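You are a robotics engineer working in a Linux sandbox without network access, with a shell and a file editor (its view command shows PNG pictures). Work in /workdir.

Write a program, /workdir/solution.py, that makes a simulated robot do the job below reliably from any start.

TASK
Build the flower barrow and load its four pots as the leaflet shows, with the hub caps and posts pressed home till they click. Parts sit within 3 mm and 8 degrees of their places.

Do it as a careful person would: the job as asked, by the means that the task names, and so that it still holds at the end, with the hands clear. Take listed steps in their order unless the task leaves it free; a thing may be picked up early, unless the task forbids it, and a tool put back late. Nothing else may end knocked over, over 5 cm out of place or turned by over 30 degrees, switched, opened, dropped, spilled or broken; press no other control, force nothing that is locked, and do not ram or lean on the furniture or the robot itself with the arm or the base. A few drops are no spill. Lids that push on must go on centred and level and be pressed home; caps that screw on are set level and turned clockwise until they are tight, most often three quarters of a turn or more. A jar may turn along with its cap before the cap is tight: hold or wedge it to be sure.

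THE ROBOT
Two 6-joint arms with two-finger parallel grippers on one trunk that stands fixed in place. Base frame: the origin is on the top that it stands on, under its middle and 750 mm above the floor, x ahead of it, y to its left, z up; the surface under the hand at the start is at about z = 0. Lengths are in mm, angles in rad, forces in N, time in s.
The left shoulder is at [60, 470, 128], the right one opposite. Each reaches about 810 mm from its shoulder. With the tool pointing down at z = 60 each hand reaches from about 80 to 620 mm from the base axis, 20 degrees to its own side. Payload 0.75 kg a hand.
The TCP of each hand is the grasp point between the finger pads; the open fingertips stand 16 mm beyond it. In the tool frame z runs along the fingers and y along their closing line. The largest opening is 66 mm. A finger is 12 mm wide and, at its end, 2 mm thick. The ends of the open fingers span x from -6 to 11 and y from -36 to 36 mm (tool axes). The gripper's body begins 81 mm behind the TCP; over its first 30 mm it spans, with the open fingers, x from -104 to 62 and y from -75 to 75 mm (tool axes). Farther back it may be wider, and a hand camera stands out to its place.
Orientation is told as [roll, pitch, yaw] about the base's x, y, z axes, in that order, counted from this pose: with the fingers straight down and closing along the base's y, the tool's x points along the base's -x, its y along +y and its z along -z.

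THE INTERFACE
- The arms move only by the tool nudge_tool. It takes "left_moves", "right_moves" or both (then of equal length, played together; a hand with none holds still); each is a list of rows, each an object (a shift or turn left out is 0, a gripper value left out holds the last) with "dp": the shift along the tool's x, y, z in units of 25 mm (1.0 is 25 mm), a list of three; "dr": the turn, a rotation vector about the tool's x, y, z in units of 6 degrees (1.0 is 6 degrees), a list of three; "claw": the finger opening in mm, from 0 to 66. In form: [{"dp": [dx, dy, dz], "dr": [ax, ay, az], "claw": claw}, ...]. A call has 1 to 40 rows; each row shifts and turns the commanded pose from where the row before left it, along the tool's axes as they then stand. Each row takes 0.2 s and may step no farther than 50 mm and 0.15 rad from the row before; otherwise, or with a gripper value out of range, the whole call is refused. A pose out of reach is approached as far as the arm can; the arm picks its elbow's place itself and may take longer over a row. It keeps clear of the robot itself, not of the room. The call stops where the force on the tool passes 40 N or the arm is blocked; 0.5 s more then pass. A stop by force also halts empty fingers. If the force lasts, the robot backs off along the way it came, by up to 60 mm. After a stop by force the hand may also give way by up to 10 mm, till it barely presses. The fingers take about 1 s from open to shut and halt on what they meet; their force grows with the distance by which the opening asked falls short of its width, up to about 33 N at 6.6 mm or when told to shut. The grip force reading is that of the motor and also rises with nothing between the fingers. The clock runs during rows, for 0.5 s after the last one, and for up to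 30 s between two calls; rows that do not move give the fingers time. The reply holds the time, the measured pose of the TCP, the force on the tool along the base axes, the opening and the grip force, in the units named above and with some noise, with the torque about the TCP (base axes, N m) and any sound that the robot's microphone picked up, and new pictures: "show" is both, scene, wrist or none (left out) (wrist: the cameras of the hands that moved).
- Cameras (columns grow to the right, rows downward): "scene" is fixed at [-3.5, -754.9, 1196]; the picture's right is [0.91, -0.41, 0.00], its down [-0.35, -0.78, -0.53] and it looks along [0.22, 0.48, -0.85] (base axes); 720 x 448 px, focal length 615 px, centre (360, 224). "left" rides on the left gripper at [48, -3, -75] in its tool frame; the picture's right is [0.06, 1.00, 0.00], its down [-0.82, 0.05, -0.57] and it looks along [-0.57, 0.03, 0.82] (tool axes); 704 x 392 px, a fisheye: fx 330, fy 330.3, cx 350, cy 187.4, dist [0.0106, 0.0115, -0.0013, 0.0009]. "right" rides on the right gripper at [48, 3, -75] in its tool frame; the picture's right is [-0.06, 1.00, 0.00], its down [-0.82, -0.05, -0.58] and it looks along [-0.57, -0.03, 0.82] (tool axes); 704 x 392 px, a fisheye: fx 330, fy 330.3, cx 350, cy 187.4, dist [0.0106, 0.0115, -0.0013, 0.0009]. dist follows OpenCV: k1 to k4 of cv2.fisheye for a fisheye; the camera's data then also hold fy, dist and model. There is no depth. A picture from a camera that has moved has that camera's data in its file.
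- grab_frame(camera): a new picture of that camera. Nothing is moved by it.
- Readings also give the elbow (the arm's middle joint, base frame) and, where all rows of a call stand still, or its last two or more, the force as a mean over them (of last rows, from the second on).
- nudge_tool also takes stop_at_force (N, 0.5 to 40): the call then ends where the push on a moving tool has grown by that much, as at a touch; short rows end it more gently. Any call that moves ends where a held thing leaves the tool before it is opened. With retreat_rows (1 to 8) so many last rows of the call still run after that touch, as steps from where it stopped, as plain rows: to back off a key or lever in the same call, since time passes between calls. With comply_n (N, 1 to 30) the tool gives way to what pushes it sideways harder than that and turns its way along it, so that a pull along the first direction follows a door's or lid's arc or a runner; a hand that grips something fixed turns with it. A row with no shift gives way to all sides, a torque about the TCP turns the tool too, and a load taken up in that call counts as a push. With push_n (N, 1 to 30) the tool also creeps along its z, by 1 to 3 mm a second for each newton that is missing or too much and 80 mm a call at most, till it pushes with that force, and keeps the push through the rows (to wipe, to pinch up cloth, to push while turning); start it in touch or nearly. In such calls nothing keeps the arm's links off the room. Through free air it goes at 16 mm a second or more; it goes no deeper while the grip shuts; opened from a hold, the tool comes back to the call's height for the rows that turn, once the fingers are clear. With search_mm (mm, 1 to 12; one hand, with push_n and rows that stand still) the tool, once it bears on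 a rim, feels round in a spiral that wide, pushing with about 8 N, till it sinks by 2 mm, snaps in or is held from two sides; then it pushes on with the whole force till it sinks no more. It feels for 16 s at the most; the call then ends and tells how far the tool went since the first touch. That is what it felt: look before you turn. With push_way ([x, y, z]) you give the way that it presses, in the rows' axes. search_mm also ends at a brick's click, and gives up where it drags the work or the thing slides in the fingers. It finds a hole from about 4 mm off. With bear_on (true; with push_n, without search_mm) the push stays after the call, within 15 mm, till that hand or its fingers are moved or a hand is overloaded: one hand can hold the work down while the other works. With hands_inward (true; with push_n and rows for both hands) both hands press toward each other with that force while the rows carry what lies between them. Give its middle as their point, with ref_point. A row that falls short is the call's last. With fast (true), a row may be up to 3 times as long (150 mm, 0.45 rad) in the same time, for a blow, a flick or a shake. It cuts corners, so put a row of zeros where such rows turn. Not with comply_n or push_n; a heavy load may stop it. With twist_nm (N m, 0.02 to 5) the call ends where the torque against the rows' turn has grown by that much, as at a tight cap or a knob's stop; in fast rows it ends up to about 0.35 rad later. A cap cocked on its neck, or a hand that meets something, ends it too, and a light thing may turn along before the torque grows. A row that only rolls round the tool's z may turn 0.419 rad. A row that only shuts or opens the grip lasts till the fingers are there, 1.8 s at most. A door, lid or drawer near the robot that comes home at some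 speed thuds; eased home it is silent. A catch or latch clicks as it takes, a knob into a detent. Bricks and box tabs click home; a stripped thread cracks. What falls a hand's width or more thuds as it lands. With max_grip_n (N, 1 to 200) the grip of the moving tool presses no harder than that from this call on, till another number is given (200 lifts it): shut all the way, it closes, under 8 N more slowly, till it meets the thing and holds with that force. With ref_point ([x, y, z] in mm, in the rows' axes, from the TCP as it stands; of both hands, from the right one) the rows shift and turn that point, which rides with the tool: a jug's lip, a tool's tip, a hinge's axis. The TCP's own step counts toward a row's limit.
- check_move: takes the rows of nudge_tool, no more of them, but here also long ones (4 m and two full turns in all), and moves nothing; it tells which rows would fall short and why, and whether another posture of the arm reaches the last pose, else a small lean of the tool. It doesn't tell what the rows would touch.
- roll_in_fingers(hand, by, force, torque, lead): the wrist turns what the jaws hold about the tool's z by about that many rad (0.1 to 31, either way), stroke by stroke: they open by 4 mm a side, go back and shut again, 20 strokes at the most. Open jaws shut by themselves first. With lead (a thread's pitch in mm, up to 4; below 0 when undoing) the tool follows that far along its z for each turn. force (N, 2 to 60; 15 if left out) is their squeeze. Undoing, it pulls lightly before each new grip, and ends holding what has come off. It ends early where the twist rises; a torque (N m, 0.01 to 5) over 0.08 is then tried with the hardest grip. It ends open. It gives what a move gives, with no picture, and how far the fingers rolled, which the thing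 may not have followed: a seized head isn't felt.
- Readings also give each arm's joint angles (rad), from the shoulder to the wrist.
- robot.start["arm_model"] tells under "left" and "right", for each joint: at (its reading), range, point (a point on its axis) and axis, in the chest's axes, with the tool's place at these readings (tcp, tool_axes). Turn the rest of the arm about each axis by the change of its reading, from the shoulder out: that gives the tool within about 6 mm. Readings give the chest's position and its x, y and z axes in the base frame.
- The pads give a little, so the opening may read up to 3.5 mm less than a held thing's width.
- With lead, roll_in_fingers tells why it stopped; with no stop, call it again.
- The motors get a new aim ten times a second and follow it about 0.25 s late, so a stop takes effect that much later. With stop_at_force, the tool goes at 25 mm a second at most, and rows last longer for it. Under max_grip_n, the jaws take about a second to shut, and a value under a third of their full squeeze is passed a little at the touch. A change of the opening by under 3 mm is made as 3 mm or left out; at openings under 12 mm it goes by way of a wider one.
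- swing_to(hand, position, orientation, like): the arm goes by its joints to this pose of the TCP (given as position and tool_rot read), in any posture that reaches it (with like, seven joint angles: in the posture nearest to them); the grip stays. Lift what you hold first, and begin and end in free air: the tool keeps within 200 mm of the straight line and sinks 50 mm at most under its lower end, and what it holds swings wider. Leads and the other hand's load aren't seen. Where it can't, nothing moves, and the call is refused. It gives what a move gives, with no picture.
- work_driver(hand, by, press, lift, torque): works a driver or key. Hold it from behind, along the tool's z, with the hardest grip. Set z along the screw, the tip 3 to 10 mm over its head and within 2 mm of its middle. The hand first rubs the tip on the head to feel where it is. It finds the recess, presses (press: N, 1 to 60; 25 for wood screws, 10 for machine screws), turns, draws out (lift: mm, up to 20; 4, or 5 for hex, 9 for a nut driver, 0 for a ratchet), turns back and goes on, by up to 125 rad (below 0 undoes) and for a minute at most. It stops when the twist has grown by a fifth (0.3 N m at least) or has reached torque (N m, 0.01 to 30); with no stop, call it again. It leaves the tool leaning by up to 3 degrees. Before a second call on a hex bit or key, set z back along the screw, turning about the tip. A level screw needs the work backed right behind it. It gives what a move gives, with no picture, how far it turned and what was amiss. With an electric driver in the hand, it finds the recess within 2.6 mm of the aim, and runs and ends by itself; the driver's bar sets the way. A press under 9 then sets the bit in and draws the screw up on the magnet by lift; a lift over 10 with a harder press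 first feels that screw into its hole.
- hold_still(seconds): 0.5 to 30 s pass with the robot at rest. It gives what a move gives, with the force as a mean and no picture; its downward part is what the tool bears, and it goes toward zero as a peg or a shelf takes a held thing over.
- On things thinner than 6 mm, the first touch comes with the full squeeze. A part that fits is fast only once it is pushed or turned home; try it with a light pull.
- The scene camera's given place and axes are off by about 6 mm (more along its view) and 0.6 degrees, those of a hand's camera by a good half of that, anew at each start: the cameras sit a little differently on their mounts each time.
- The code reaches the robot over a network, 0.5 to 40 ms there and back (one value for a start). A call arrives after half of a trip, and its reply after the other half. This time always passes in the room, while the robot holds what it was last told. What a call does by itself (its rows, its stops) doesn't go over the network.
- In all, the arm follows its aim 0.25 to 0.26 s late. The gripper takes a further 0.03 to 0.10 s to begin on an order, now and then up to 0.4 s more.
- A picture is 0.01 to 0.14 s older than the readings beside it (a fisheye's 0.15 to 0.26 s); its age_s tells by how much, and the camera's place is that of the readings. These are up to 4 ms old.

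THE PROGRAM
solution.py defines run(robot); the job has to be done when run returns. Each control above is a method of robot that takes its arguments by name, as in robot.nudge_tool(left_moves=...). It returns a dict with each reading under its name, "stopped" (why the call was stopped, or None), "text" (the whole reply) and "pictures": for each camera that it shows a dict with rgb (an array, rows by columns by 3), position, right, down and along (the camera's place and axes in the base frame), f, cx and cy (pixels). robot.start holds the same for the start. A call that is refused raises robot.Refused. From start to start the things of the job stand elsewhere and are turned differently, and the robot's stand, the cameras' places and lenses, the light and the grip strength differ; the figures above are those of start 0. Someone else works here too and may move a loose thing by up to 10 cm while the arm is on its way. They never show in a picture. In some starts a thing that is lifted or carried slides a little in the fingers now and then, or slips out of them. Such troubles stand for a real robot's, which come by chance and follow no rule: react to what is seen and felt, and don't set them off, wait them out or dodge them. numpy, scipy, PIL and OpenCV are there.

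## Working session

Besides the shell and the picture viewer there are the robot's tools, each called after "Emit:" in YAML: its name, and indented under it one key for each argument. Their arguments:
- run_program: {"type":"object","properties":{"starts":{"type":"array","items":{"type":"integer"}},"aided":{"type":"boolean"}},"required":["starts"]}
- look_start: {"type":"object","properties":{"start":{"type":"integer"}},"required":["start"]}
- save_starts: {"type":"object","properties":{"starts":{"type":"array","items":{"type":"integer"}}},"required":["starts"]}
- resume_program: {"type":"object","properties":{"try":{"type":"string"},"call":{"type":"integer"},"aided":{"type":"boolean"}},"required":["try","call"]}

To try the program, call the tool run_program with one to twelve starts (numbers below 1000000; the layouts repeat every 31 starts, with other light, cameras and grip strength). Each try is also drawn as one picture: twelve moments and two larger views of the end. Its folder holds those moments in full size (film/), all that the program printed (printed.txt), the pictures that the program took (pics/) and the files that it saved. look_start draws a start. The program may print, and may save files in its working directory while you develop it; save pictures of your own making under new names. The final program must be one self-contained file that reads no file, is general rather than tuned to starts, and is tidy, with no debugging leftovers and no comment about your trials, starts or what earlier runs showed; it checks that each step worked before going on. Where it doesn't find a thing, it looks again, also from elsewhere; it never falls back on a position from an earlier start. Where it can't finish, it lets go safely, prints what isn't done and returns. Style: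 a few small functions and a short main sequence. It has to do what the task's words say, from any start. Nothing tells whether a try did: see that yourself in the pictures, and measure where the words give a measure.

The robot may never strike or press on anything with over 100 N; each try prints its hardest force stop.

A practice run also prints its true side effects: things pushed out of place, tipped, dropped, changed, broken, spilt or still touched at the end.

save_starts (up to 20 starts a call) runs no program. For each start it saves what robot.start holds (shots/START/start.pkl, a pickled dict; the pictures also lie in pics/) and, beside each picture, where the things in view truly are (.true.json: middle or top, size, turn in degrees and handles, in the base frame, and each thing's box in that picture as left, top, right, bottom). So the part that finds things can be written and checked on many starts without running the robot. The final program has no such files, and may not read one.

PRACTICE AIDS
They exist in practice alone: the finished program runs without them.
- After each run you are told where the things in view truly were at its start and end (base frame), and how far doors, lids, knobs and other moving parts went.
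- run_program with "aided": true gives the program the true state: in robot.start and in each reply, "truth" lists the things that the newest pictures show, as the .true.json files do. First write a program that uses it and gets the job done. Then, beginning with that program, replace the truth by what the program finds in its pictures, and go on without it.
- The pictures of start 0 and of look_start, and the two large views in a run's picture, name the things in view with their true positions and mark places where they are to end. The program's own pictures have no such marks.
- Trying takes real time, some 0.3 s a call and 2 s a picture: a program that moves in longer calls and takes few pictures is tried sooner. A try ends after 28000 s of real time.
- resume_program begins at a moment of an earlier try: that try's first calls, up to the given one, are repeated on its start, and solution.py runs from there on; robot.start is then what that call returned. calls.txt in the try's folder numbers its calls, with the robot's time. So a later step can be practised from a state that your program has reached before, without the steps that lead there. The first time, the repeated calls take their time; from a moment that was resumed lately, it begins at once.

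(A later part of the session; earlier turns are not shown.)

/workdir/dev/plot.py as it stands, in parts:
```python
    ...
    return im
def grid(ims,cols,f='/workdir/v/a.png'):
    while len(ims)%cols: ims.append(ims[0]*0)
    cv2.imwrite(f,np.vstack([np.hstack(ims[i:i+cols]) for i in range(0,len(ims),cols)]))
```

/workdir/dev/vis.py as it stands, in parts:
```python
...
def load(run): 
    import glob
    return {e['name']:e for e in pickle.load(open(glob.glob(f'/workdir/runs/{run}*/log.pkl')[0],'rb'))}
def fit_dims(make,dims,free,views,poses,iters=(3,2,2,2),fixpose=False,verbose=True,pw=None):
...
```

Emit:
run_program:
  starts: [30,14,25]
  aided: true

```text
start 30: the program ran to its end; ended at 171 s after 56 calls; force stops 1, the hardest at 40 N; side effects: barrow wheel is still touched; picture: runs/010_start30/film.png
truly, at the start (base frame, mm): barrow body middle [248.0, 19.0, 27.0], turned -28.0 degrees; pink wheel middle [387.0, 320.0, 37.0], turned -93.0 degrees; picket rail middle [232.0, 287.0, 28.0], turned -93.0 degrees; pink wheel middle [383.0, 234.0, 37.0], turned -93.0 degrees; picket rail middle [277.0, 285.0, 28.0], turned -93.0 degrees; white flower pot middle [253.0, -237.0, 25.0], turned 98.0 degrees; blue flower pot middle [37.0, -325.0, 25.0], turned -146.0 degrees; yellow flower pot middle [221.0, -121.0, 25.0], turned -2.0 degrees; purple flower pot middle [319.0, -216.0, 25.0], turned 162.0 degrees; striped awning middle [395.0, -293.0, 12.0], turned -88.0 degrees; shop sign middle [329.0, 231.0, 28.0], turned -93.0 degrees; hub cap middle [312.0, -149.0, 8.0], turned -40.0 degrees; awning post middle [334.0, 337.0, 74.0], turned -93.0 degrees; hub cap middle [221.0, -302.0, 8.0], turned 86.0 degrees; awning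 post middle [332.0, 282.0, 74.0], turned -93.0 degrees; drilled block middle [307.0, 284.0, 10.0], turned -93.0 degrees
truly, at the end (base frame, mm): barrow body middle [217.0, 24.0, 30.0], turned -27.0 degrees; pink wheel middle [387.0, 320.0, 37.0], turned -93.0 degrees; picket rail middle [232.0, 287.0, 28.0], turned -93.0 degrees; pink wheel middle [196.0, 88.0, 53.0], turned -28.0 degrees; picket rail middle [277.0, 285.0, 28.0], turned -93.0 degrees; white flower pot middle [253.0, -237.0, 25.0], turned 98.0 degrees; blue flower pot middle [37.0, -325.0, 25.0], turned -146.0 degrees; yellow flower pot middle [221.0, -121.0, 25.0], turned -2.0 degrees; purple flower pot middle [319.0, -216.0, 25.0], turned 162.0 degrees; striped awning middle [395.0, -293.0, 12.0], turned -88.0 degrees; shop sign middle [329.0, 231.0, 28.0], turned -93.0 degrees; hub cap middle [312.0, -149.0, 8.0], turned -40.0 degrees; awning post middle [334.0, 337.0, 74.0], turned -93.0 degrees; hub cap middle [221.0, -302.0, 8.0], turned 86.0 degrees; awning post middle [332.0, 282.0, 74.0], turned -93.0 degrees; drilled block middle [307.0, 284.0, 10.0], turned -93.0 degrees
EXC Trouble('the left arm was stopped in row 5 (left hand): the force on the tool passed its limit at 40 N (the readings are from after the stop); the commanded pose is now the measured one') | jobs 0 [] calls 56 looks 17 t 171 real 168 cpu 8

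start 14: the program ran to its end; ended at 150 s after 48 calls; force stops 0; side effects: none; picture: runs/010_start14/film.png
truly, at the start (base frame, mm): barrow body middle [295.0, -1.0, 27.0], turned -90.0 degrees; pink wheel middle [413.0, 319.0, 37.0], turned -109.0 degrees; picket rail middle [256.0, 332.0, 28.0], turned -109.0 degrees; pink wheel middle [385.0, 238.0, 37.0], turned -109.0 degrees; picket rail middle [298.0, 317.0, 28.0], turned -109.0 degrees; white flower pot middle [383.0, -104.0, 25.0], turned -121.0 degrees; blue flower pot middle [51.0, -299.0, 25.0], turned -51.0 degrees; yellow flower pot middle [165.0, -66.0, 25.0], turned -149.0 degrees; purple flower pot middle [242.0, -372.0, 25.0], turned -18.0 degrees; striped awning middle [398.0, -277.0, 12.0], turned -97.0 degrees; shop sign middle [333.0, 250.0, 28.0], turned -109.0 degrees; hub cap middle [252.0, -178.0, 8.0], turned -108.0 degrees; awning post middle [368.0, 350.0, 74.0], turned -109.0 degrees; hub cap middle [194.0, -186.0, 8.0], turned -14.0 degrees; awning post middle [350.0, 299.0, 74.0], turned -109.0 degrees; drilled block middle [327.0, 307.0, 10.0], turned -109.0 degrees
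truly, at the end (base frame, mm): barrow body middle [262.0, -6.0, 27.0], turned -75.0 degrees; pink wheel middle [413.0, 319.0, 37.0], turned -109.0 degrees; picket rail middle [256.0, 332.0, 28.0], turned -109.0 degrees; pink wheel middle [385.0, 238.0, 37.0], turned -109.0 degrees; picket rail middle [298.0, 317.0, 28.0], turned -109.0 degrees; white flower pot middle [383.0, -104.0, 25.0], turned -121.0 degrees; blue flower pot middle [51.0, -299.0, 25.0], turned -51.0 degrees; yellow flower pot middle [165.0, -66.0, 25.0], turned -149.0 degrees; purple flower pot middle [242.0, -372.0, 25.0], turned -18.0 degrees; striped awning middle [398.0, -277.0, 12.0], turned -97.0 degrees; shop sign middle [333.0, 250.0, 28.0], turned -109.0 degrees; hub cap middle [252.0, -178.0, 8.0], turned -108.0 degrees; awning post middle [368.0, 350.0, 74.0], turned -109.0 degrees; hub cap middle [194.0, -186.0, 8.0], turned -14.0 degrees; awning post middle [350.0, 299.0, 74.0], turned -109.0 degrees; flower barrow leaflet middle [555.0, -52.0, 133.0], turned -91.0 degrees
EXC Trouble('the left arm was stopped in row 9 (left hand): the held thing left the tool; the commanded pose is now the measured one') | jobs 0 [] calls 48 looks 15 t 150 real 143 cpu 8

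start 25: the program ran to its end; ended at 287 s after 125 calls; force stops 1, the hardest at 48 N; side effects: barrow wheel is still touched; picture: runs/010_start25/film.png
truly, at the start (base frame, mm): barrow body middle [263.0, 62.0, 27.0], turned 1.0 degrees; pink wheel middle [382.0, 253.0, 37.0], turned -101.0 degrees; picket rail middle [224.0, 244.0, 28.0], turned -101.0 degrees; pink wheel middle [365.0, 168.0, 37.0], turned -101.0 degrees; picket rail middle [269.0, 235.0, 28.0], turned -101.0 degrees; white flower pot middle [454.0, -344.0, 25.0], turned 23.0 degrees; blue flower pot middle [291.0, -147.0, 25.0], turned -168.0 degrees; yellow flower pot middle [254.0, -388.0, 25.0], turned 174.0 degrees; purple flower pot middle [109.0, -283.0, 25.0], turned -144.0 degrees; striped awning middle [551.0, -319.0, 12.0], turned 83.0 degrees; shop sign middle [312.0, 173.0, 28.0], turned -101.0 degrees; hub cap middle [390.0, -137.0, 8.0], turned 127.0 degrees; awning post middle [333.0, 278.0, 74.0], turned -101.0 degrees; hub cap middle [347.0, -300.0, 8.0], turned 85.0 degrees; awning post middle [322.0, 224.0, 74.0], turned -101.0 degrees; drilled block middle [298.0, 229.0, 10.0], turned -101.0 degrees
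truly, at the end (base frame, mm): barrow body middle [202.0, -2.0, 27.0], turned -156.0 degrees; pink wheel middle [269.0, 39.0, 83.0], turned 14.0 degrees; picket rail middle [223.0, 244.0, 28.0], turned -101.0 degrees; pink wheel middle [320.0, -30.0, 29.0], turned 25.0 degrees; picket rail middle [268.0, 235.0, 28.0], turned -101.0 degrees; blue flower pot middle [291.0, -147.0, 25.0], turned -168.0 degrees; yellow flower pot middle [254.0, -388.0, 25.0], turned 174.0 degrees; purple flower pot middle [109.0, -283.0, 25.0], turned -144.0 degrees; striped awning middle [551.0, -319.0, 12.0], turned 83.0 degrees; shop sign middle [311.0, 174.0, 28.0], turned -101.0 degrees; hub cap middle [390.0, -137.0, 8.0], turned 127.0 degrees; hub cap middle [347.0, -300.0, 8.0], turned 85.0 degrees; awning post middle [321.0, 224.0, 74.0], turned -101.0 degrees; drilled block middle [297.0, 229.0, 10.0], turned -101.0 degrees; flower barrow leaflet middle [589.0, 47.0, 133.0], turned -93.0 degrees
EXC Trouble('the left arm was stopped in row 7 (left hand): the force on the tool passed its limit at 48 N (the readings are from after the stop); the commanded pose is now the measured one') | jobs 1 ['wheel 1'] calls 125 looks 29 t 287 real 333 cpu 10
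```

```bash
cd /workdir; cut -c1-1500 runs/010_start30/log.txt | head -8;  cut -c1-190 runs/010_start30/log.txt | tail -n +9 | head -130
```

```text
   1    0.8 ['stopped', 'text', 't', 'left_position', 'left_tool_rot', 'left_force', 'left_moment', 'left_grip_width', 'left_finger_force', 'left_joint angles', 'left_elbow', 'right_position', 'right_tool_rot', 'right_force', 'right_moment', 'right_grip_width', 'right_finger_force', 'right_joint angles', 'right_elbow', 'chest position', 'chest axes', 'truth', 'pictures'] t: 0.8
left_position: [312.4, 167.5, 245.6]
left_tool_rot: [0.014, 0.007, -0.002]
left_force: [-0.3, 0.4, 0.5]
left_moment: [0.0, 0.01, 0.02]
left_grip_width: 66.0
left_finger_force: 0.1
left_joint angles: [0.876, 0.133, 0.0, 1.346, -0.002, 1.679, 0.874]
left_elbow: [122.9, 393.9, 418.0]
right_position: [319.1, -153.6, 247.8]
right_tool_rot: [-0.009, 0.007, 0.0]
right_force: [-1.3, -1.0, 0.3]
right_moment: [0.09, -0.04, 0.01]
right_grip_width: 66.0
right_finger_force: 0.0
right_joint angles: [0.885, 0.183, 0.0, 1.269, 0.0, 1.702, 0.883]
right_elbow: [131.8, -382.0, 411.9]
chest position: [-0.0, -0.1, 128.0]
chest axes: [[1.0, 0.0, 0.0], [0.0, 1.0, 0.0], [0.0, 0.0, 1.0]]
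   2    1.5 ['stopped', 'text', 't', 'left_position', 'left_tool_rot', 'left_force', 'left_moment', 'left_grip_width', 'left_finger_force', 'left_joint angles', 'left_elbow', 'right_position
left_position: [312.4, 167.6, 245.4]
left_tool_rot: [0.014, 0.009, -0.002]
left_force: [-0.2, -1.5, 0.9]
left_moment: [0.03, 0.01, -0.01]
left_grip_width: 66.0
left_finger_force: 0.1
left_joint angles: [0.876, 0.133, 0.0, 1.347, -0.002, 1.679, 0.874]
left_elbow: [122.9, 393.9, 418.0]
right_position: [319.3, -153.5, 247.0]
right_tool_rot: [-0.01, 0.009, 0.0]
right_force: [-1.1, 0.2, 0.7]
right_moment: [0.02, -0.03, -0.02]
right_grip_width: 66.0
right_finger_force: 0.0
right_joint angles: [0.885, 0.185, 0.0, 1.269, 0.0, 1.702, 0.883]
right_elbow: [131.8, -382.0, 411.9]
chest position: [-0.0, -0.1, 128.0]
chest axes: [[1.0, 0.0, 0.0], [0.0, 1.0, 0.0], [0.0, 0.0, 1.0]]
   3    4.8 move l 11 to [246.5 420.  279. ] err [-0.6 -0.6  0.2] rot [ 0.2 -0.3 -0.2] F [ 1.9 -0.6  1.6] w 66.0 
   3    4.8 calibrate_mount left
   4    5.8   LOOK #1 left
   4    5.8   mount [-0.   1.2  7.2 -0.1  0.2  0.1]
   5    9.3 move r 12 to [ 246.5 -420.   279. ] err [-1.5  0.2  1.3] rot [-0.1 -0.2 -0.2] F [2.4 0.8 1.9] w 66.0 
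   5    9.3 calibrate_mount right
   6   10.3   LOOK #2 right
   6   10.3   mount [ 0.   1.9 -2.6 -0.1 -0.1  0.1]
   6   10.3 calibrate_joints
   7   16.6   move l 25 to [274.8   1.6 194.2] err [ 1.1  1.2 -3.6] rot [-0.1 -0.5 -0. ] F [-3.5  5.8 -2.6] w 66.0 
   8   17.5   LOOK #3 left
   8   17.5   search body q 0.90 n 412 moved [-1.2 -5.7  2.  -1.6  0.4  0.2]  [est-true [-3.2 -3.8  1.9] yaw 0.2 tilt 1.7/0]
   8   17.5   solve_offsets
   8   17.5     [ -0.    0.1   0.5 -26.6   6.7   5.1] [ 0.  0.  0. -0.  0.  0.]  [est-true [3.5 3.1 0. ] yaw 0.7 tilt 0.0/0]
  10   30.8   move l 55 to [194.5  10.9 234.5] err [-0.5 -1.1  0.6] rot [0.1 0.1 0. ] F [ 0.8 -5.3  2.4] w 66.0 
  11   31.7   LOOK #4 left
  11   31.7   search body q 0.86 n 437 moved [ 1.1 -0.4  0.9 -0.2  0.1 -0. ]  [est-true [4.5 2.3 0.8] yaw 0.7 tilt 0.3/0]
  11   31.7   solve_offsets
  11   31.7     [  0.   -0.5   2.7 -24.4   4.8   0.7] [-0.  0.  0. -0.  0. -0.]  [est-true [3.3 2.3 0. ] yaw 0.5 tilt 0.0/0]
  13   44.6   move l 55 to [205.   76.5 221.4] err [ 0.5  0.5 -0.4] rot [-0.  -0.2 -0.3] F [ 1.2 -3.3  1.5] w 66.0 
  14   45.6   LOOK #5 left
  14   45.6   search body q 0.89 n 436 moved [-0.6 -0.7  0.7 -0.7  0.  -0.2]  [est-true [2.5 2.2 0.7] yaw 0.3 tilt 0.7/0]
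  14   45.6   solve_offsets
  14   45.6     [  0.   -0.9   4.  -24.8   5.4  -5.5] [-0. -0. -0.  0. -0. -0.]  [est-true [3.1 2.8 0. ] yaw 0.1 tilt 0.0/0]
  16   56.3   move l 45 to [280.6 177.1 176.2] err [0.2 0.1 1.7] rot [-0.2  0.1  0.2] F [ 0.4 -0.5  1.5] w 66.0 
  17   57.3   LOOK #6 left
  17   57.3   search body q 0.94 n 630 moved [-2.5  0.7 -2.   0.3  0.1 -0.1]  [est-true [ 1.1  4.4 -2. ] yaw 0.0 tilt 0.3/0]
  17   57.3   solve_offsets
  17   57.3     [ -0.    1.3   0.1 -19.6   7.   -8.1] [-0. -0. -0. -0. -0.  0.]  [est-true [1.4 1.8 0. ] yaw -0.1 tilt 0.0/0]
  18   62.3   move l 19 to [208.2  37.1 191.8] err [ 0.2 -1.1 -1. ] rot [0.1 0.2 0.1] F [-1.2  6.1 -2.3] w 66.0 
  19   63.2   LOOK #7 left
  19   63.2   search body q 0.83 n 320 moved [-1.3  0.6  0.4  0.2  0.2  0. ]  [est-true [0.6 2.8 0.3] yaw -0.1 tilt 0.3/0]
  19   63.2   solve_offsets
  19   63.2     [  0.    1.1   0.6 -20.1   6.1  -5.9] [ 0.  0.  0. -0.  0.  0.]  [est-true [1.5 2.  0. ] yaw 0.1 tilt 0.0/0]
  20   66.4   move l 9 to [211.8 118.4 196.4] err [ 1.5 -0.2  0.5] rot [ 0.3  0.1 -0.1] F [ 1.1 -3.2  1.3] w 66.0 
  21   67.4   LOOK #8 left
  21   67.4   search body q 0.87 n 532 moved [-0.3  0.4 -0.4  0.   0.2  0.1]  [est-true [ 1.5  2.4 -0.5] yaw 0.1 tilt 0.2/0]
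  21   67.4   solve_offsets
  21   67.4     [ -0.    1.6  -0.4 -20.5   6.2  -5.5] [ 0. -0. -0. -0. -0.  0.]  [est-true [1.8 1.9 0. ] yaw 0.1 tilt 0.0/0]
  22   71.4   move l 14 to [246.5 420.  279. ] err [-2.  -0.6  1.5] rot [ 0.2 -0.3  0. ] F [ 2.1 -0.4  1.8] w 66.0 
  23   77.2   move r 23 to [181.4  62.2 177.3] err [ 3.3 -0.1 -0.8] rot [0.2 0.  0. ] F [-1.  -6.8 -2.3] w 66.0 
  24   78.1   LOOK #9 right
  24   78.1   search body q 0.88 n 356 moved [ 0.6  2.6  0.   0.9 -0.7 -0. ]  [est-true [3.  3.8 0.3] yaw 0.1 tilt 1.1/0]
  24   78.1   solve_offsets
  24   78.1     [  6.2   1.7  -0.4 -20.4   6.1  -5.3] [-4.1 -2.  -1.3 15.9 11.1  2.2]  [est-true [-1.   0.7  0. ] yaw -0.3 tilt 0.0/0]
  26   90.5   move r 51 to [294.6  18.8 174.8] err [ 0.6  0.4 -2. ] rot [-0.3 -0.1  0.5] F [3.2 5.  1.3] w 66.0 
  27   91.5   LOOK #10 right
  27   91.5   search body q 0.90 n 532 moved [ 1.1 -0.1  0.1 -0.3 -0.3 -0.2]  [est-true [-0.2  0.2  0.2] yaw -0.4 tilt 0.4/0]
  27   91.5   solve_offsets
  27   91.5     [  8.5   1.7  -0.5 -20.4   5.9  -4.8] [-2.8 -2.7  0.1 17.3 11.9  4. ]  [est-true [-2.   0.2  0. ] yaw -0.4 tilt 0.0/0]
  29  101.3   move r 38 to [156.5 -54.6 146.8] err [-2.1  0.3 -2.2] rot [ 0.1  0.4 -0.4] F [0.4 4.2 0.2] w 66.0 
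  30  102.3   LOOK #11 right
  30  102.3   search body q 0.96 n 485 moved [ 1.  -1.7 -2.2 -0.5  0.1  0.2]  [est-true [-1.8 -1.5 -2.2] yaw -0.2 tilt 0.6/0]
  30  102.3   solve_offsets
  30  102.3     [  4.5   1.6  -0.3 -20.5   6.1  -5.5] [ -4.2   2.9 -10.7  16.3  15.1  -0.1]  [est-true [-0.3  1.1  0. ] yaw -0.2 tilt 0.0/0]
  31  110.5   move r 34 to [214.8 -24.1 184.2] err [-0.5 -0.3  1.4] rot [-0.1 -0.1 -0. ] F [-0.8 -2.4 -0.7] w 66.0 
  32  111.4   LOOK #12 right
  32  111.4   search body q 0.72 n 424 moved [ 0.6  0.4  0.5 -0.2 -0.5 -0.3]  [est-true [0.2 1.2 0.7] yaw -0.4 tilt 0.6/0]
  32  111.4   solve_offsets
  32  111.4     [  6.7   1.5  -0.2 -20.5   6.4  -6.6] [-1.9  1.5 -8.2 15.6 14.6  5.2]  [est-true [-1.3  0.8  0. ] yaw -0.4 tilt 0.0/0]
  34  121.3   move r 39 to [237.9 -28.4 186.1] err [ 1.1 -0.4 -0.8] rot [-0.2 -0.3  0.6] F [-2.3 -2.6 -1. ] w 66.0 
  35  122.2   LOOK #13 right
  35  122.2   search body q 0.69 n 417 moved [-1.  -0.6  0.1 -0.5  0.   0. ]  [est-true [-2.4  1.   0.1] yaw -0.3 tilt 0.5/0]
  35  122.2   solve_offsets
  35  122.2     [  5.1   1.5  -0.1 -20.5   6.4  -6.8] [-3.7  1.9 -8.3 16.3 13.1  1.5]  [est-true [-0.6  1.1  0. ] yaw -0.3 tilt 0.0/0]
  36  129.0   move r 20 to [180.8  -4.2 239.2] err [ 0.4  1.8 -1.1] rot [-0.  -0.1 -0.4] F [-0.5 -6.7 -2.9] w 66.0 
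  37  129.9   LOOK #14 right
  37  129.9   search body q 0.74 n 413 moved [ 0.6 -0.9 -0.3 -0.3 -0.1 -0.1]  [est-true [-0.5  0.1 -0.3] yaw -0.4 tilt 0.3/0]
  37  129.9   solve_offsets
  37  129.9     [  5.5   1.5  -0.1 -20.5   6.4  -6.8] [-3.4  1.  -7.  16.5 11.9  2. ]  [est-true [-0.8  1.1  0. ] yaw -0.3 tilt 0.0/0]
  38  134.8   move r 18 to [ 246.5 -420.   279. ] err [-3.8  0.7  0.6] rot [-0.1 -0.6  0.1] F [2.3 1.  2.3] w 66.0 
  38  134.8 make_room
  38  134.8 === JOB wheel 1 real 127s cpu 7s
  38  134.8 pick_up left wheel 1 [ 3.5 31.  -0. ] 8
  39  141.4   move l 13 to [382.5 234.  122. ] err [ 0.4 -0.5 -0.9] rot [-0.2 -0.1  0.1] F [-3.   2.1 -1. ] w 66.0 
  40  142.3   LOOK #15 left
  40  142.3   search block q 0.90 n 46 moved [ 0.1 -1.4 -1.2  0.2  0.2  0.5]  [est-true [-1.4 -0.1 -1.2] yaw 0.5 tilt 0.3/0]
  40  142.3   search wheel 1 q 0.82 n 119 moved [ 0.   0.2 -0.  -0.2 -0.3 -0. ]  [est-true [-1.6  0.4 -0.8] yaw 0.2 tilt 90.0/90]
  41  144.1   claw l 22 -> 22.5 F [-2.9  2.3 -0.9]
  42  146.1   move l 4 to [381.3 234.3  78.7] err [-1.8  0.7 -0.9] rot [-0.2  0.1  0.2] F [ 0.8 -0.6  1.6] w 22.5 
  43  147.4   move l 1 to [381.3 234.3  78.7] err [ 0.3  0.8 -0.3] rot [ 0.2 -0.1  0.1] F [-3.1  2.2 -0.6] w 22.5 
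  44  148.9   move l 2 to [381.3 234.3  56.2] err [ 0.1  1.6 -0.8] rot [-0.1  0.1 -0.3] F [ 1.3 -0.7  1.6] w 22.5 
  45  150.2   move l 1 to [381.3 234.3  56.2] err [-0.1 -0.2 -0.8] rot [-0.1  0.1 -0.1] F [-3.   2.  -0.5] w 22.5 
  46  151.7   claw l 0 -> 7.1 F [-2.6  2.  -0.2]
  47  153.3   move l 4 to [381.6 233.8  67.7] err [ 0.9 -1.1  0.8] rot [-0.  -0.2 -0.2] F [ 0.3  1.  -2.7] w 7.1 
  48  155.0   move l 3 to [382.5 232.7  93.4] err [ 0.5 -0.8  1.3] rot [-0.  -0.1 -0.1] F [-0.3  0.3 -2.6] w 7.1 
  49  160.5 move l 22 to [195.6  83.4  89.4] err [ 0.6  0.3 -0.6] rot [-0.2  0.   0. ] F [ 0.1 -0.4  1.3] w 7.1 
  49  160.5 insert left wheel 1 body [-55.   56.3  30. ]
  50  161.4   LOOK #16 left
  50  161.4   sight_base body q 0.31 n 69 moved [-1.1 -0.7 -1.5 -0.   0.4 -0.1]  [est-true [ 3.   6.8 -1.6] yaw -4.4 tilt 0.4/0]
  50  161.4   sight_load wheel 1 q 0.94 n 102 moved [-0.4  1.1  0.2 -0.5 -0.1 -0.6]  [est-true [-0.9  0.3  0.2] yaw -0.4 tilt 89.8/90]
  51  163.5   move l 4 to [197.7  86.8  48.4] err [13.6 -8.9 24.6] rot [ 2.2 -3.9 -0.5] F [10.1 -5.  26.9] w 7.1 
  52  165.2   move l 3 to [197.7  86.8  48.4] err [ 5.6 -2.6 10.8] rot [ 1.  -1.7 -0.2] F [ 6.9 -2.8 21.4] w 7.2 
  53  166.7   move l 2 to [197.7  86.8  48.4] err [ 5.2 -2.5 10.7] rot [ 0.9 -1.6 -0.2] F [ 7. -1. 22.] w 7.2 
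  54  167.6   LOOK #17 left
  54  167.6   sight_base body q 0.18 n 37 moved [ 0.3 -0.   0.  -0.   0.1  0.1]  [est-true [29.5 -4.1 -3. ] yaw -2.2 tilt 0.1/5]
  54  167.6   sight_load wheel 1 q 0.52 n 35 moved [1.5 1.8 0.6 0.2 1.3 1.7]  [est-true [  6.2  -5.1 -10.4] yaw -0.8 tilt 89.1/91]
  55  169.3   move l 2 to [198.1  89.6  46.6] err [ 4.2 -5.6 12.6] rot [ 1.4 -1.6 -0.7] F [ 5.3  0.8 20.8] w 7.2 
  56  171.1   !! stopped in row 5 (left hand): the force on the tool passed its limit at 40 N (the readings are from after the stop); the commanded pose is now the measured one left joints a
  56  171.1   move l 2 to [198.1  89.6  46.6] err [ 4.1 -5.1 12.7] rot [ 1.3 -1.5 -0.6] F [ 9.4 -4.1 36.2] w 7.2 
```

```bash
cd /workdir; cat > sheet.py <<'E'
import sys,cv2,numpy as np,glob
d=glob.glob('/workdir/runs/'+sys.argv[1]+'*')[0] if '_' not in sys.argv[1] else '/workdir/runs/'+sys.argv[1].replace('_','_start')
args=[a for a in sys.argv[2:] if ':' not in a]; crop=[a for a in sys.argv[2:] if ':' in a]
ims=[cv2.imread(d+'/o/%03d.jpg'%int(a)) for a in args]
if crop: x0,y0,x1,y1=map(int,crop[0].split(':')); ims=[i[2*y0:2*y1,2*x0:2*x1] for i in ims]
for i,a in zip(ims,args): cv2.putText(i,a,(8,i.shape[0]-10),0,1.0,(255,255,255),2)
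c=1 if len(ims)==1 else 2 if len(ims)<=4 or not crop else 3
while len(ims)%c: ims.append(ims[0]*0)
o=np.vstack([np.hstack(ims[i:i+c]) for i in range(0,len(ims),c)]); s=min(1,1500/o.shape[1])
cv2.imwrite('/workdir/v/a.png',cv2.resize(o,None,fx=s,fy=s,interpolation=cv2.INTER_AREA))
E
python sheet.py 010_30 14 15 16 17; grep -A40 make_room runs/010_start14/log.txt | cut -c1-170 | head -34; grep -A140 make_room runs/010_start25/log.txt | cut -c1-170
```

```text
  35  123.2 make_room
  35  123.2   carry body
  35  123.2     pick_up left body [ 0.   3.5 64.5] 20
  36  131.1       move l 18 to [296.5  21.5 118.5] err [-1.   1.3 -0.9] rot [-0.1 -0.1 -0.1] F [-2.6  5.  -1.2] w 65.9 
  37  132.0       LOOK #15 left
  37  132.0       search body q 0.82 n 364 moved [-0.1  0.2  0.   0.1 -0.2 -0. ]  [est-true [1.5 1.7 0.1] yaw -0.2 tilt 0.2/0]
  38  133.6       claw l 40 -> 40.0 F [-1.8  3.6 -0.9]
  39  135.5       move l 4 to [296.5  21.8  76. ] err [-0.4  2.1 -2.3] rot [-0.6  0.2 -0.2] F [ 0.2 -1.2  1.4] w 40.0 
  40  136.8       move l 1 to [296.5  21.8  76. ] err [ 0.7 -1.7  2.2] rot [ 0.4 -0.2 -0. ] F [ 0.5 -0.7 -1.4] w 40.0 
  41  138.2       move l 1 to [296.5  21.8  76. ] err [-0.2 -0.4 -0.2] rot [-0.2  0.1 -0. ] F [-0.4  0.3  0.7] w 40.0 
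  42  139.7       move l 2 to [296.6  21.8  53.5] err [0.5 0.5 1.6] rot [-0.2  0.2  0.1] F [ 0.4 -1.3  1.5] w 40.0 
  43  141.0       move l 1 to [296.6  21.8  53.5] err [-1.4 -0.4 -2.1] rot [ 0.1 -0.1  0.1] F [ 2.4 -4.1 -0.3] w 40.0 
  44  142.3       move l 1 to [296.6  21.8  53.5] err [ 0.3 -0.4 -0.8] rot [ 0.3 -0.   0. ] F [-2.1  3.8 -1. ] w 40.0 
  45  143.8       claw l 0 -> 21.9 F [-3.   4.7 -0.1]
  46  145.3       move l 4 to [297.2  21.4  66.4] err [ 0.7  0.3 -3.4] rot [-0.5  0.1  0. ] F [-0.3  0.8 -4.6] w 21.9 
  47  147.0       move l 3 to [297.9  21.6  88. ] err [ 0.   0.5 -2.3] rot [-0.5  0.1 -0.2] F [ 0.1  0.9 -4.2] w 21.9 
  47  147.0     set_down left body [230.  30.   0.]
  48  149.8       !! stopped in row 9 (left hand): the held thing left the tool; the commanded pose is now the measured one left joints allow a turn about the tool's z of
  48  149.8       move l 24 to [230.   29.3  76.4] err [51.  -7.3 74.9] rot [ -0.2   0.4 -67.7] F [-0.7  1.1 -0.4] w 0.0 
  48  149.8       TROUBLE the left arm was stopped in row 9 (left hand): the held thing left the tool; the commanded pose is now the measured one
  48  149.8     TROUBLE the left arm was stopped in row 9 (left hand): the held thing left the tool; the commanded pose is now the measured one
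  48  149.8   TROUBLE the left arm was stopped in row 9 (left hand): the held thing left the tool; the commanded pose is now the measured one
  48  149.8 Traceback (most recent call last):
  File "/workdir/dev/wrap.py", line 116, in guarded
    try: f(Proxy(robot)); res='END'
         ~^^^^^^^^^^^^^^
  File "solution.py", line 8, in main
    B.build(cell)
    ~~~~~~~^^^^^^
  File "/workdir/dev/barrow.py", line 1197, in build
    make_room(cell, JOBS[:3] if i == 0 else JOBS[3:])
    ~~~~~~~~~^^^^^^^^^^^^^^^^^^^^^^^^^^^^^^^^^^^^^^^^
  File "/workdir/dev/wrap.py", line 50, in g
    r=f(*a,**k)
  35  121.1 make_room
  35  121.1   carry body
  35  121.1     pick_up right body [ 0.   1.1 65. ] 20
  36  129.5       move r 22 to [245.9  54.2 117.7] err [-2.   0.7  2.4] rot [-0.4 -0.2 -0.1] F [-2.  -5.4 -1.2] w 65.9 
  37  130.4       LOOK #15 right
  37  130.4       search body q 0.88 n 353 moved [ 0.3 -0.3 -0.1  0.3  0.   0.1]  [est-true [ 4.  -0.3 -0.1] yaw 0.1 tilt 0.3/0]
  38  132.0       claw r 40 -> 39.9 F [-1.1 -3.4 -0.3]
  39  133.9       move r 4 to [246.1  58.5  75.6] err [-0.2 -0.2 -1.5] rot [-0.1  0.2 -0.1] F [0.3 1.2 1.2] w 39.9 
  40  135.4       move r 2 to [246.1  61.2  53.4] err [-0.2 -0.9 -0.9] rot [-0.1  0.   0.1] F [0.4 0.3 1.5] w 39.9 
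  41  136.7       move r 1 to [246.1  61.2  53.4] err [-0.2 -1.  -1. ] rot [-0.1  0.6  0.1] F [-1.9 -5.5 -0.7] w 39.9 
  42  138.0       move r 1 to [246.1  61.2  53.4] err [ 1.3  1.  -0.2] rot [ 0.  -0.1  0.1] F [ 1.4  3.9 -0.7] w 39.9 
  43  139.3       move r 1 to [246.1  61.2  53.4] err [ 0.4  0.1 -1.2] rot [0.  0.1 0. ] F [ 2.7  5.5 -0.6] w 39.9 
  44  140.8       claw r 0 -> 22.5 F [ 2.6  6.4 -0.3]
  45  142.3       move r 4 to [245.7  60.5  63.8] err [-0.9 -2.2 -7.4] rot [-0.5  0.7 -0. ] F [ 0.6  0.5 -3.8] w 22.5 
  46  144.0       move r 3 to [244.8  58.4  81.5] err [-1.1 -1.6 -8.6] rot [-0.3  0.5  0.1] F [ 0.1  0.3 -4.1] w 22.5 
  46  144.0     set_down right body [230. -10.   0.]
  48  153.7       move r 40 to [229.8  -9.4  73.9] err [-1.1 -0.1  0. ] rot [ 0.2  0.3 -0.1] F [ 0.3  0.6 -0.7] w 22.3 
  49  155.2       move r 2 to [229.8  -9.4  57.9] err [ 0.2 -1.1 -2.6] rot [-0.1 -0.1  0.2] F [ 0.2 -0.7 -1.2] w 22.3 
  50  156.5       move r 1 to [229.8  -9.4  57.9] err [ 0.2 -1.1 -2.5] rot [ 0.1 -0.3 -0. ] F [-1.8 -4.9 -2.4] w 22.3 
  51  158.0       move r 2 to [229.8  -9.4  50.4] err [-0.2  1.6  2. ] rot [-0.3  0.2 -0. ] F [1.2 1.  1.1] w 22.3 
  51  158.0       let_go right body
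  52  159.3         claw r 31.3 -> 31.3 F [0.2 0.8 1.3]
  53  161.0         move r 5 to [228.2  -5.2  76.7] err [-0.1  0.2  4.8] rot [-0.4  0.4  0. ] F [-0.6  0.  -2.7] w 31.3 
  54  162.9         move r 4 to [227.   -0.8 121.1] err [-0.6 -1.1  4. ] rot [-0.1  0.3 -0.1] F [-1.7 -5.9 -1.2] w 31.3 
  54  162.9 === JOB wheel 1 real 163s cpu 8s
  54  162.9 pick_up right wheel 1 [19.4 24.4  0. ] 8
  55  164.4   claw r 66 -> 65.9 F [-0.4 -1.2  0.4]
  56  172.0   move r 32 to [358.2 129.8 105.5] err [-0.3 -0.2 -1.7] rot [-0.1  0.3 -0.1] F [0.5 1.  1.4] w 65.9 
  57  172.9   LOOK #16 right
  57  172.9   search block q 0.96 n 54 moved [ 0.7  3.6 -0.1 -0.1 -0.  -0.4]  [est-true [ 3.4 -1.3 -0.1] yaw -0.4 tilt 0.1/0]
  57  172.9   search wheel 1 q 0.59 n 81 moved [ 1.7 -1.2  0.2  0.2 -0.3 -0. ]  [est-true [ 3.3 -2.5 -1.3] yaw -0.7 tilt 90.2/90]
  58  174.7   claw r 22 -> 22.5 F [-0.2 -0.2  1.2]
  59  176.6   move r 4 to [363.6 142.9  68.7] err [0.  0.1 0.5] rot [-0.   0.1 -0.1] F [-2.6 -4.9  0.3] w 22.5 
  60  178.1   move r 2 to [365.4 151.6  49.9] err [-0.1  0.8 -1. ] rot [-0.2  0.1 -0. ] F [-3.1 -4.6  0.4] w 22.5 
  61  179.4   move r 1 to [365.4 151.6  49.9] err [0.2 1.4 3.2] rot [-0.1 -0.4 -0.2] F [ 2.3  3.6 -1.4] w 22.5 
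  62  180.7   move r 1 to [365.4 151.6  49.9] err [-0.3  0.1  1.1] rot [-0.   0.  -0.3] F [0.2 0.8 1.1] w 22.5 
  63  182.0   claw r 0 -> 7.1 F [ 0.1 -0.6  1.7]
  64  183.3   move r 3 to [365.2 150.4  59.8] err [-0.6 -1.2  0.2] rot [-0.2  0.3 -0.1] F [-0.1 -0.6 -2.1] w 7.1 
  65  185.0   move r 3 to [364.6 149.1  85. ] err [-0.7 -1.3  0.4] rot [-0.2  0.2 -0.1] F [-0.3 -0.1 -2. ] w 7.1 
  66  191.7 move r 28 to [306.6 -71.7  89.5] err [1.5 3.  2.5] rot [0.1 0.4 0.5] F [0.3 0.5 1.3] w 7.1 
  66  191.7 insert right wheel 1 body [-55.   56.3  30. ]
  67  192.6   LOOK #17 right
  67  192.6   sight_base body q 0.77 n 200 moved [ 0.  -0.1 -0.6 -0.4  0.  -0.2]  [est-true [ 3.8 -0.7 -0.6] yaw -0.1 tilt 0.4/0]
  67  192.6   sight_load wheel 1 q 0.79 n 91 moved [-2.6  1.3 -0.  -0.1 -0.7 -3.3]  [est-true [ 4.2 -1.   0.2] yaw -0.5 tilt 90.5/90]
  68  194.7   move r 4 to [306.9 -67.8  49.6] err [-0.2 -0.3  0.9] rot [0.3 0.3 0.2] F [0.1 0.3 1.1] w 7.1 
  69  195.6   LOOK #18 right
  69  195.6   sight_base body q 0.85 n 136 moved [ 0.6 -0.1  0.3 -0.1 -0.1  0. ]  [est-true [ 3.2 -0.8 -0.3] yaw -0.0 tilt 0.5/0]
  69  195.6   sight_load wheel 1 q 0.69 n 79 moved [-0.1 -0.   0.1 -0.5 -0.4 -0. ]  [est-true [ 3.8 -0.4 -0.1] yaw -1.4 tilt 90.6/90]
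  70  197.0   move r 1 to [305.9 -65.8  49.7] err [-0.4 -0.7  0.7] rot [ 0.1 -0.1  0. ] F [-2.2 -4.1 -0.4] w 7.1 
  71  198.3   move r 1 to [305.9 -65.8  49.7] err [1.2 1.5 0.5] rot [0.1 0.4 0. ] F [-1.6 -3.5  0.1] w 7.1 
  72  199.6   move r 1 to [305.9 -65.8  49.7] err [ 0.3 -0.3  1.7] rot [-0.1  0.2  0. ] F [ 2.5  4.2 -1.4] w 7.1 
  73  200.9   move r 1 to [305.9 -65.8  49.7] err [1.  1.5 1.1] rot [0.4 0.4 0.1] F [-0.6 -0.6  1.3] w 7.1 
  74  202.2   move r 1 to [305.9 -65.8  49.7] err [-0.5 -0.2 -0. ] rot [-0.1 -0.1 -0.3] F [-0.7 -1.4  1.8] w 7.1 
  75  203.9   move r 3 to [304.1 -59.1  49.8] err [ 1.7 -1.1  0.1] rot [-0.  -0.2 -0.3] F [-2.2 -4.6  0.3] w 7.1 
  76  204.8   LOOK #19 right
  76  204.8   sight_base body q 0.81 n 133 moved [-0.  -0.9  0.2 -0.1 -0.1  0.4]  [est-true [ 3.2 -0.1 -0.1] yaw 0.4 tilt 0.6/0]
  76  204.8   sight_load wheel 1 q 0.75 n 88 moved [ 0.1  0.  -0.   0.1 -0.2  0.1]  [est-true [ 4.  -0.1  0.2] yaw -1.4 tilt 90.6/90]
  77  206.2   move r 1 to [306.7 -66.3  49.5] err [-0.5 -2.   0.5] rot [-0.1 -0.2  0.3] F [ 2.3  4.4 -0.6] w 7.1 
  78  207.5   move r 1 to [306.7 -66.3  49.5] err [0.4 0.2 0.2] rot [ 0.1  0.2 -0.5] F [-1.8 -3.9  1.2] w 7.1 
  79  208.4   LOOK #20 right
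  79  208.4   sight_base body q 0.86 n 137 moved [ 0.2  0.1  0.   0.1 -0.1  0.1]  [est-true [ 3.  -0.3 -0. ] yaw 0.5 tilt 0.5/0]
  79  208.4   sight_load wheel 1 q 0.77 n 89 moved [-0.  -0.   0.   0.   0.1 -0. ]  [est-true [ 3.4 -1.  -0. ] yaw -1.6 tilt 90.5/90]
  80  209.8   move r 1 to [306.1 -64.4  49.7] err [ 1.2 -0.   0. ] rot [0.2 0.1 0. ] F [-1.9 -5.2  1.4] w 7.1 
  81  211.1   move r 1 to [306.1 -64.4  49.7] err [-0.8  1.7  0.2] rot [0.1 0.1 0.1] F [-0.8 -2.  -0.2] w 7.1 
  82  212.4   move r 1 to [306.1 -64.4  49.7] err [ 0.  -0.1  0.3] rot [-0.1 -0.1  0.2] F [ 1.6  3.5 -1.1] w 7.1 
  83  214.2   move r 3 to [304.3 -57.6  49.8] err [ 0.6 -1.6  0. ] rot [-0.2 -0.2  0.1] F [-1.6 -4.4  0.7] w 7.1 
  84  215.1   LOOK #21 right
  84  215.1   sight_base body q 0.82 n 135 moved [-0.  -0.7  0.1 -0.1 -0.1  0.3]  [est-true [ 2.9 -0.7  0. ] yaw -0.2 tilt 0.6/0]
  84  215.1   sight_load wheel 1 q 0.78 n 90 moved [ 0.1  0.  -0.  -0.   0.  -0. ]  [est-true [ 4.  -0.2  0.2] yaw -0.9 tilt 90.3/90]
  85  216.5   move r 1 to [306.9 -65.2  49.5] err [ 0.4 -1.   0. ] rot [-0.  -0.3 -0.1] F [ 2.7  4.7 -0.1] w 7.1 
  86  217.4   LOOK #22 right
  86  217.4   sight_base body q 0.86 n 137 moved [-0.1  0.   0.1  0.   0.   0.1]  [est-true [ 2.9 -0.7  0.1] yaw -0.1 tilt 0.6/0]
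  86  217.4   sight_load wheel 1 q 0.75 n 88 moved [-0.  -0.  -0.   0.1 -0.1 -0. ]  [est-true [ 4.3 -0.5  0. ] yaw -1.7 tilt 90.6/90]
  87  218.8   move r 1 to [306.5 -63.1  49.7] err [ 0.1 -1.1 -0.2] rot [ 0.1 -0.   0. ] F [-1.9 -4.5  1.4] w 7.1 
  88  220.1   move r 1 to [306.5 -63.1  49.7] err [0.6 0.2 0.2] rot [ 0.1 -0.   0. ] F [-2.4 -4.2  0.1] w 7.1 
  89  221.8   move r 3 to [304.6 -56.4  49.8] err [ 1.8 -0.9 -0.1] rot [-0.2 -0.   0.1] F [-1.6 -5.5  1.6] w 7.1 
  90  222.7   LOOK #23 right
  90  222.7   sight_base body q 0.82 n 139 moved [ 0.  -1.   0.1  0.  -0.   0.6]  [est-true [3.7 0.  0.2] yaw 0.5 tilt 0.6/0]
  90  222.7   sight_load wheel 1 q 0.74 n 86 moved [ 0.1  0.1  0.  -0.  -0.   0.1]  [est-true [ 3.6 -0.3  0.1] yaw -1.6 tilt 90.3/90]
  91  224.1   move r 1 to [307.4 -63.2  49.7] err [-1.   0.5 -0.2] rot [0.3 0.1 0.3] F [2.2 5.1 0.9] w 7.1 
  92  225.0   LOOK #24 right
  92  225.0   sight_base body q 0.83 n 132 moved [-0.2  0.3 -0.  -0.  -0.   0. ]  [est-true [ 4.  -0.2  0.2] yaw 0.6 tilt 0.6/0]
  92  225.0   sight_load wheel 1 q 0.77 n 89 moved [-0.1 -0.  -0.   0.1  0.1  1.4]  [est-true [ 3.6 -0.2 -0.1] yaw -1.4 tilt 90.8/90]
  93  226.4   move r 1 to [307.7 -61.3  49.6] err [ 0.4 -0.2 -0.1] rot [-0.2  0.1 -0.1] F [-3.2 -4.4  2.3] w 7.1 
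  94  228.1   move r 3 to [305.7 -54.6  49.6] err [ 1.  -1.2  0.1] rot [-0.2  0.2 -0.1] F [-1.4 -5.3  1.6] w 7.1 
  95  229.0   LOOK #25 right
  95  229.0   sight_base body q 0.85 n 148 moved [ 0.6 -0.9  0.1 -0.   0.   0.5]  [est-true [ 3.2 -0.7  0.3] yaw 0.1 tilt 0.6/0]
  95  229.0   sight_load wheel 1 q 0.87 n 90 moved [ 1.2  0.1 -0.1 -0.3 -0.6  1.7]  [est-true [ 4.1 -0.7  1. ] yaw -1.9 tilt 90.6/90]
  96  230.4   move r 1 to [308.6 -61.5  48.2] err [-0.6  3.1  1.2] rot [0.2 0.4 0.1] F [-2.2 -1.5  1.8] w 7.1 
  97  231.8   move r 1 to [308.6 -61.5  48.2] err [ 0.5 -2.4  1. ] rot [-0.1 -0.3  0.1] F [ 1.7  2.8 -0.6] w 7.1 
  98  233.1   move r 1 to [308.6 -61.5  48.2] err [ 0.3 -1.   1. ] rot [-0.1 -0.  -0.1] F [-1.4 -3.4  1.9] w 7.1 
  99  234.0   LOOK #26 right
  99  234.0   sight_base body q 0.84 n 133 moved [ 0.  -0.4 -0.   0.1 -0.1  0.1]  [est-true [ 3.1 -0.3  0.4] yaw 0.2 tilt 0.6/0]
  99  234.0   sight_load wheel 1 q 0.00 n 0 moved [-6.   6.   2.5  0.2 -0.1 -0.3]  [est-true [-2.6 -4.6  1.1] yaw 7.0 tilt 94.7/90]
 100  235.8   move r 3 to [326.5 -45.   48.3] err [-1.  -1.3  0.9] rot [ 0.1 -0.3  0.1] F [-4.2 -5.6  4.5] w 7.1 
 101  237.1   move r 1 to [326.5 -45.   48.3] err [-0.9 -0.3  0.7] rot [-0.2  0.1 -0.4] F [-4.5 -6.3  5.1] w 7.1 
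 102  238.4   move r 1 to [326.5 -45.   48.3] err [-0.5 -0.1  0.7] rot [-0.1 -0.1 -0.2] F [-3.  -5.1  6.2] w 7.1 
 103  239.7   move r 1 to [326.5 -45.   48.3] err [-0.4 -0.   0.8] rot [-0. -0.  0.] F [-3.4 -5.1  7.3] w 7.1 
 104  241.0   move r 1 to [326.5 -45.   48.3] err [-0.2 -0.   0.8] rot [-0.  -0.  -0.1] F [-2.8 -2.9  8.3] w 7.1 
 105  242.3   move r 1 to [326.5 -45.   48.3] err [-0.1  0.1  0.7] rot [ 0.1 -0.  -0. ] F [-1.5 -1.6 12.5] w 7.1 
 106  244.0   move r 3 to [324.5 -38.3  48.4] err [ 4.6 -0.4  0.7] rot [-0.1  0.3  0.1] F [-2.9 -7.9  6.5] w 7.1 
 107  244.9   LOOK #27 right
 107  244.9   sight_base body q 0.25 n 52 moved [-0.6 -1.5 -1.1  0.   0.3  0.6]  [est-true [ 4.1 -4.  -0.9] yaw -3.2 tilt 0.5/0]
 107  244.9   sight_load wheel 1 q 0.00 n 0 moved [0. 0. 0. 0. 0. 0.]  [est-true [-2.2 -4.6  0.7] yaw 6.2 tilt 94.3/89]
 108  247.3   move r 6 to [320.6 -25.9  48.5] err [ 8.4 -1.8  0.6] rot [-0.4  0.9  0.5] F [-0.5 -7.8  6.9] w 7.1 
 108  247.3 let_go right wheel 1 body
 109  248.6   claw r 16.1 -> 16.2 F [-1.2 -3.6  1.4]
 110  250.3   move r 5 to [321.5 -24.2  68.2] err [ 1.2  1.2 -3.8] rot [-0.   0.2  0. ] F [ 0.4  0.2 -2.1] w 16.2 
 111  252.2   move r 4 to [322.5 -22.9 104.4] err [ 1.7  2.2 -4.4] rot [-0.   0.   0.1] F [ 0.3 -0.2 -2. ] w 16.2 
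 111  252.2 === JOB wheel 2 real 285s cpu 10s
 112  258.8 move r 27 to [ 246.5 -420.   279. ] err [ 0.2 -0.   1.8] rot [-0.1 -0.9  0.2] F [2.6 1.  2. ] w 16.2 
 112  258.8 pick_up left wheel 2 [-24.4  19.4   0. ] 8
 113  262.9   move l 12 to [393.8 290.5 105.3] err [-0.7 -1.5  0.8] rot [-0.3 -0.5  0.1] F [ 0.4 -0.3  1.5] w 65.9 
 114  263.8   LOOK #28 left
 114  263.8   search block q 0.82 n 78 moved [-1.8 -1.  -0.3  0.1 -0.1 -0.3]  [est-true [ 2.8  0.6 -0.4] yaw -0.7 tilt 0.1/0]
 114  263.8   search wheel 2 q 0.91 n 159 moved [ 1.1 -1.5 -0.2 -0.1  0.7  0. ]  [est-true [ 3.2 -1.1 -2. ] yaw -0.0 tilt 89.9/90]
 115  265.6   claw l 22 -> 21.6 F [ 0.6 -0.1  1.2]
 116  267.5   move l 4 to [389.7 274.5  67.9] err [ 0.9 -0.6  0.3] rot [ 0.2 -0.2  0.5] F [0.7 0.2 1.4] w 21.6 
 117  269.0   move l 2 to [388.  265.8  49.1] err [-0.3  1.1  0.9] rot [-0.1  0.   0.2] F [0.4 0.1 1.5] w 21.6 
 118  270.3   move l 1 to [388.  265.8  49.1] err [-0.1 -0.8 -0.8] rot [ 0.   0.1 -0.2] F [0.5 0.1 1.7] w 21.6 
 119  271.8   claw l 0 -> 7.1 F [1.6 0.2 1.3]
 120  273.1   move l 3 to [387.5 264.5  60.3] err [-0.9  0.4 -3.5] rot [-0.4 -0.1 -0.4] F [-0.6  0.6 -2.2] w 7.1 
 121  274.8   move l 3 to [386.6 264.9  81.8] err [-1.4  0.6 -3.3] rot [-0.3 -0.1 -0.3] F [-0.5  0.1 -2.4] w 7.1 
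 123  284.5 move l 39 to [271.9  41.   88.5] err [-1.   0.  15.2] rot [-1.5  0.1 -0.3] F [-0.7  2.9 23.2] w 7.3 
 123  284.5 insert left wheel 2 body [-55.  -56.3  30. ]
 124  285.4   LOOK #29 left
 124  285.4   sight_base body q 0.21 n 61 moved [ 0.2 -0.4 -1.8 -0.2  0.2 -0.4]  [est-true [  5.7 -10.   -1.5] yaw -7.1 tilt 0.7/0]
 124  285.4   sight_load wheel 2 q 0.66 n 111 moved [ 1.4  0.9 -0.2 -0.1  1.5  2.2]  [est-true [4.3 0.1 1.9] yaw -0.6 tilt 89.8/91]
 125  287.3   !! stopped in row 7 (left hand): the force on the tool passed its limit at 48 N (the readings are from after the stop); the commanded pose is now the measur
 125  287.3   move l 5 to [269.8  44.7  48.9] err [ 2.2 -5.2 39.5] rot [-3.1  0.9 -0.5] F [-0.2  3.   0.1] w 7.6 
 125  287.3   TROUBLE the left arm was stopped in row 7 (left hand): the force on the tool passed its limit at 48 N (the readings are from after the stop); the commanded 
 125  287.3 Traceback (most recent call last):
  File "/workdir/dev/wrap.py", line 116, in guarded
    try: f(Proxy(robot)); res='END'
         ~^^^^^^^^^^^^^^
  File "solution.py", line 8, in main
    B.build(cell)
    ~~~~~~~^^^^^^
  File "/workdir/dev/barrow.py", line 1198, in build
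    do_job(cell, job)
    ~~~~~~^^^^^^^^^^^
```

View /workdir/v/a.png

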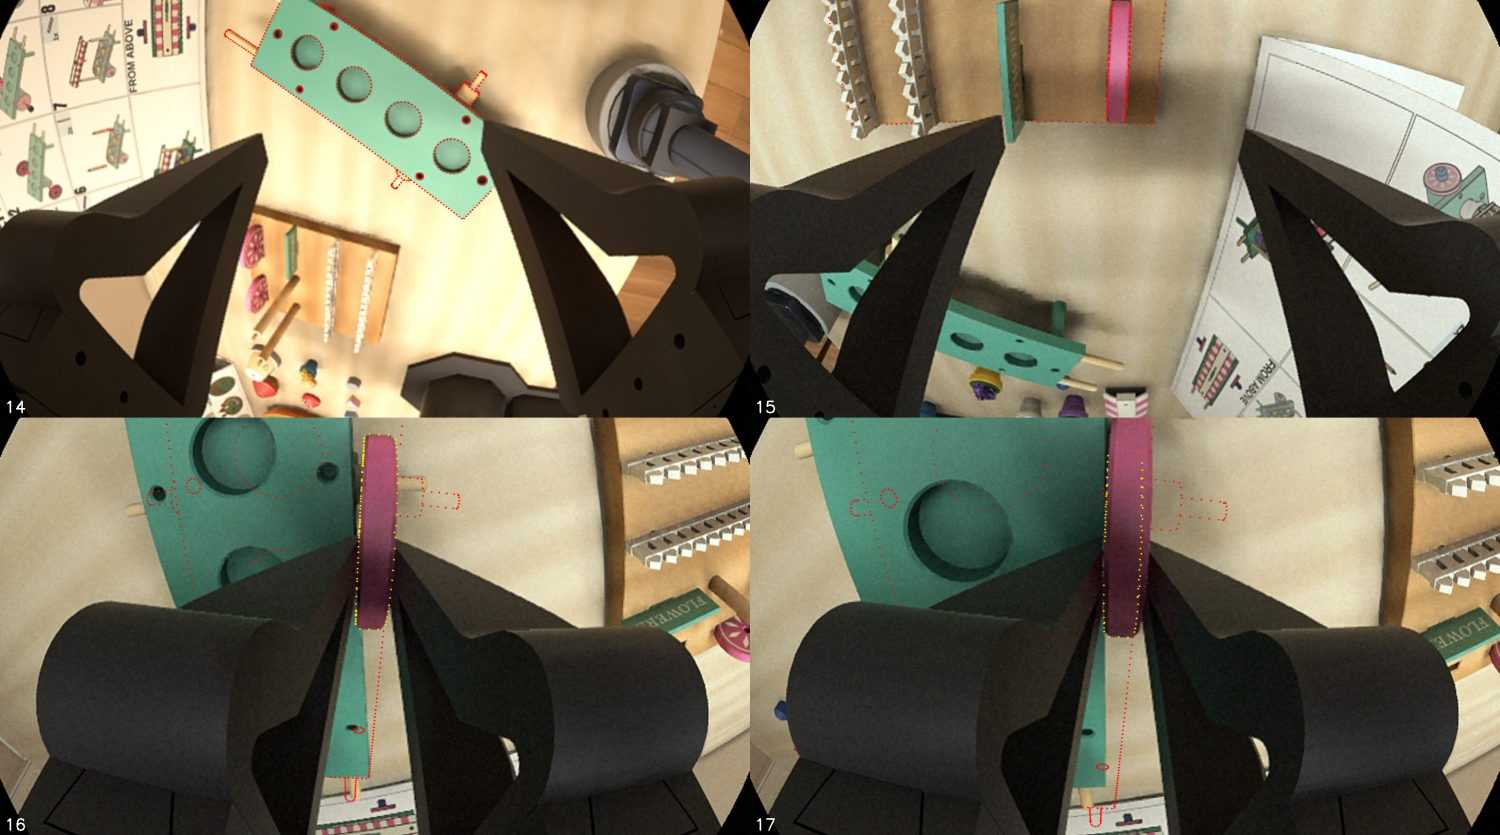

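```bash
cd /workdir; python sheet.py 010_25 17 18 19 21 23 25 26 27 29 230:0:480:200
```

```text
(no output)
```

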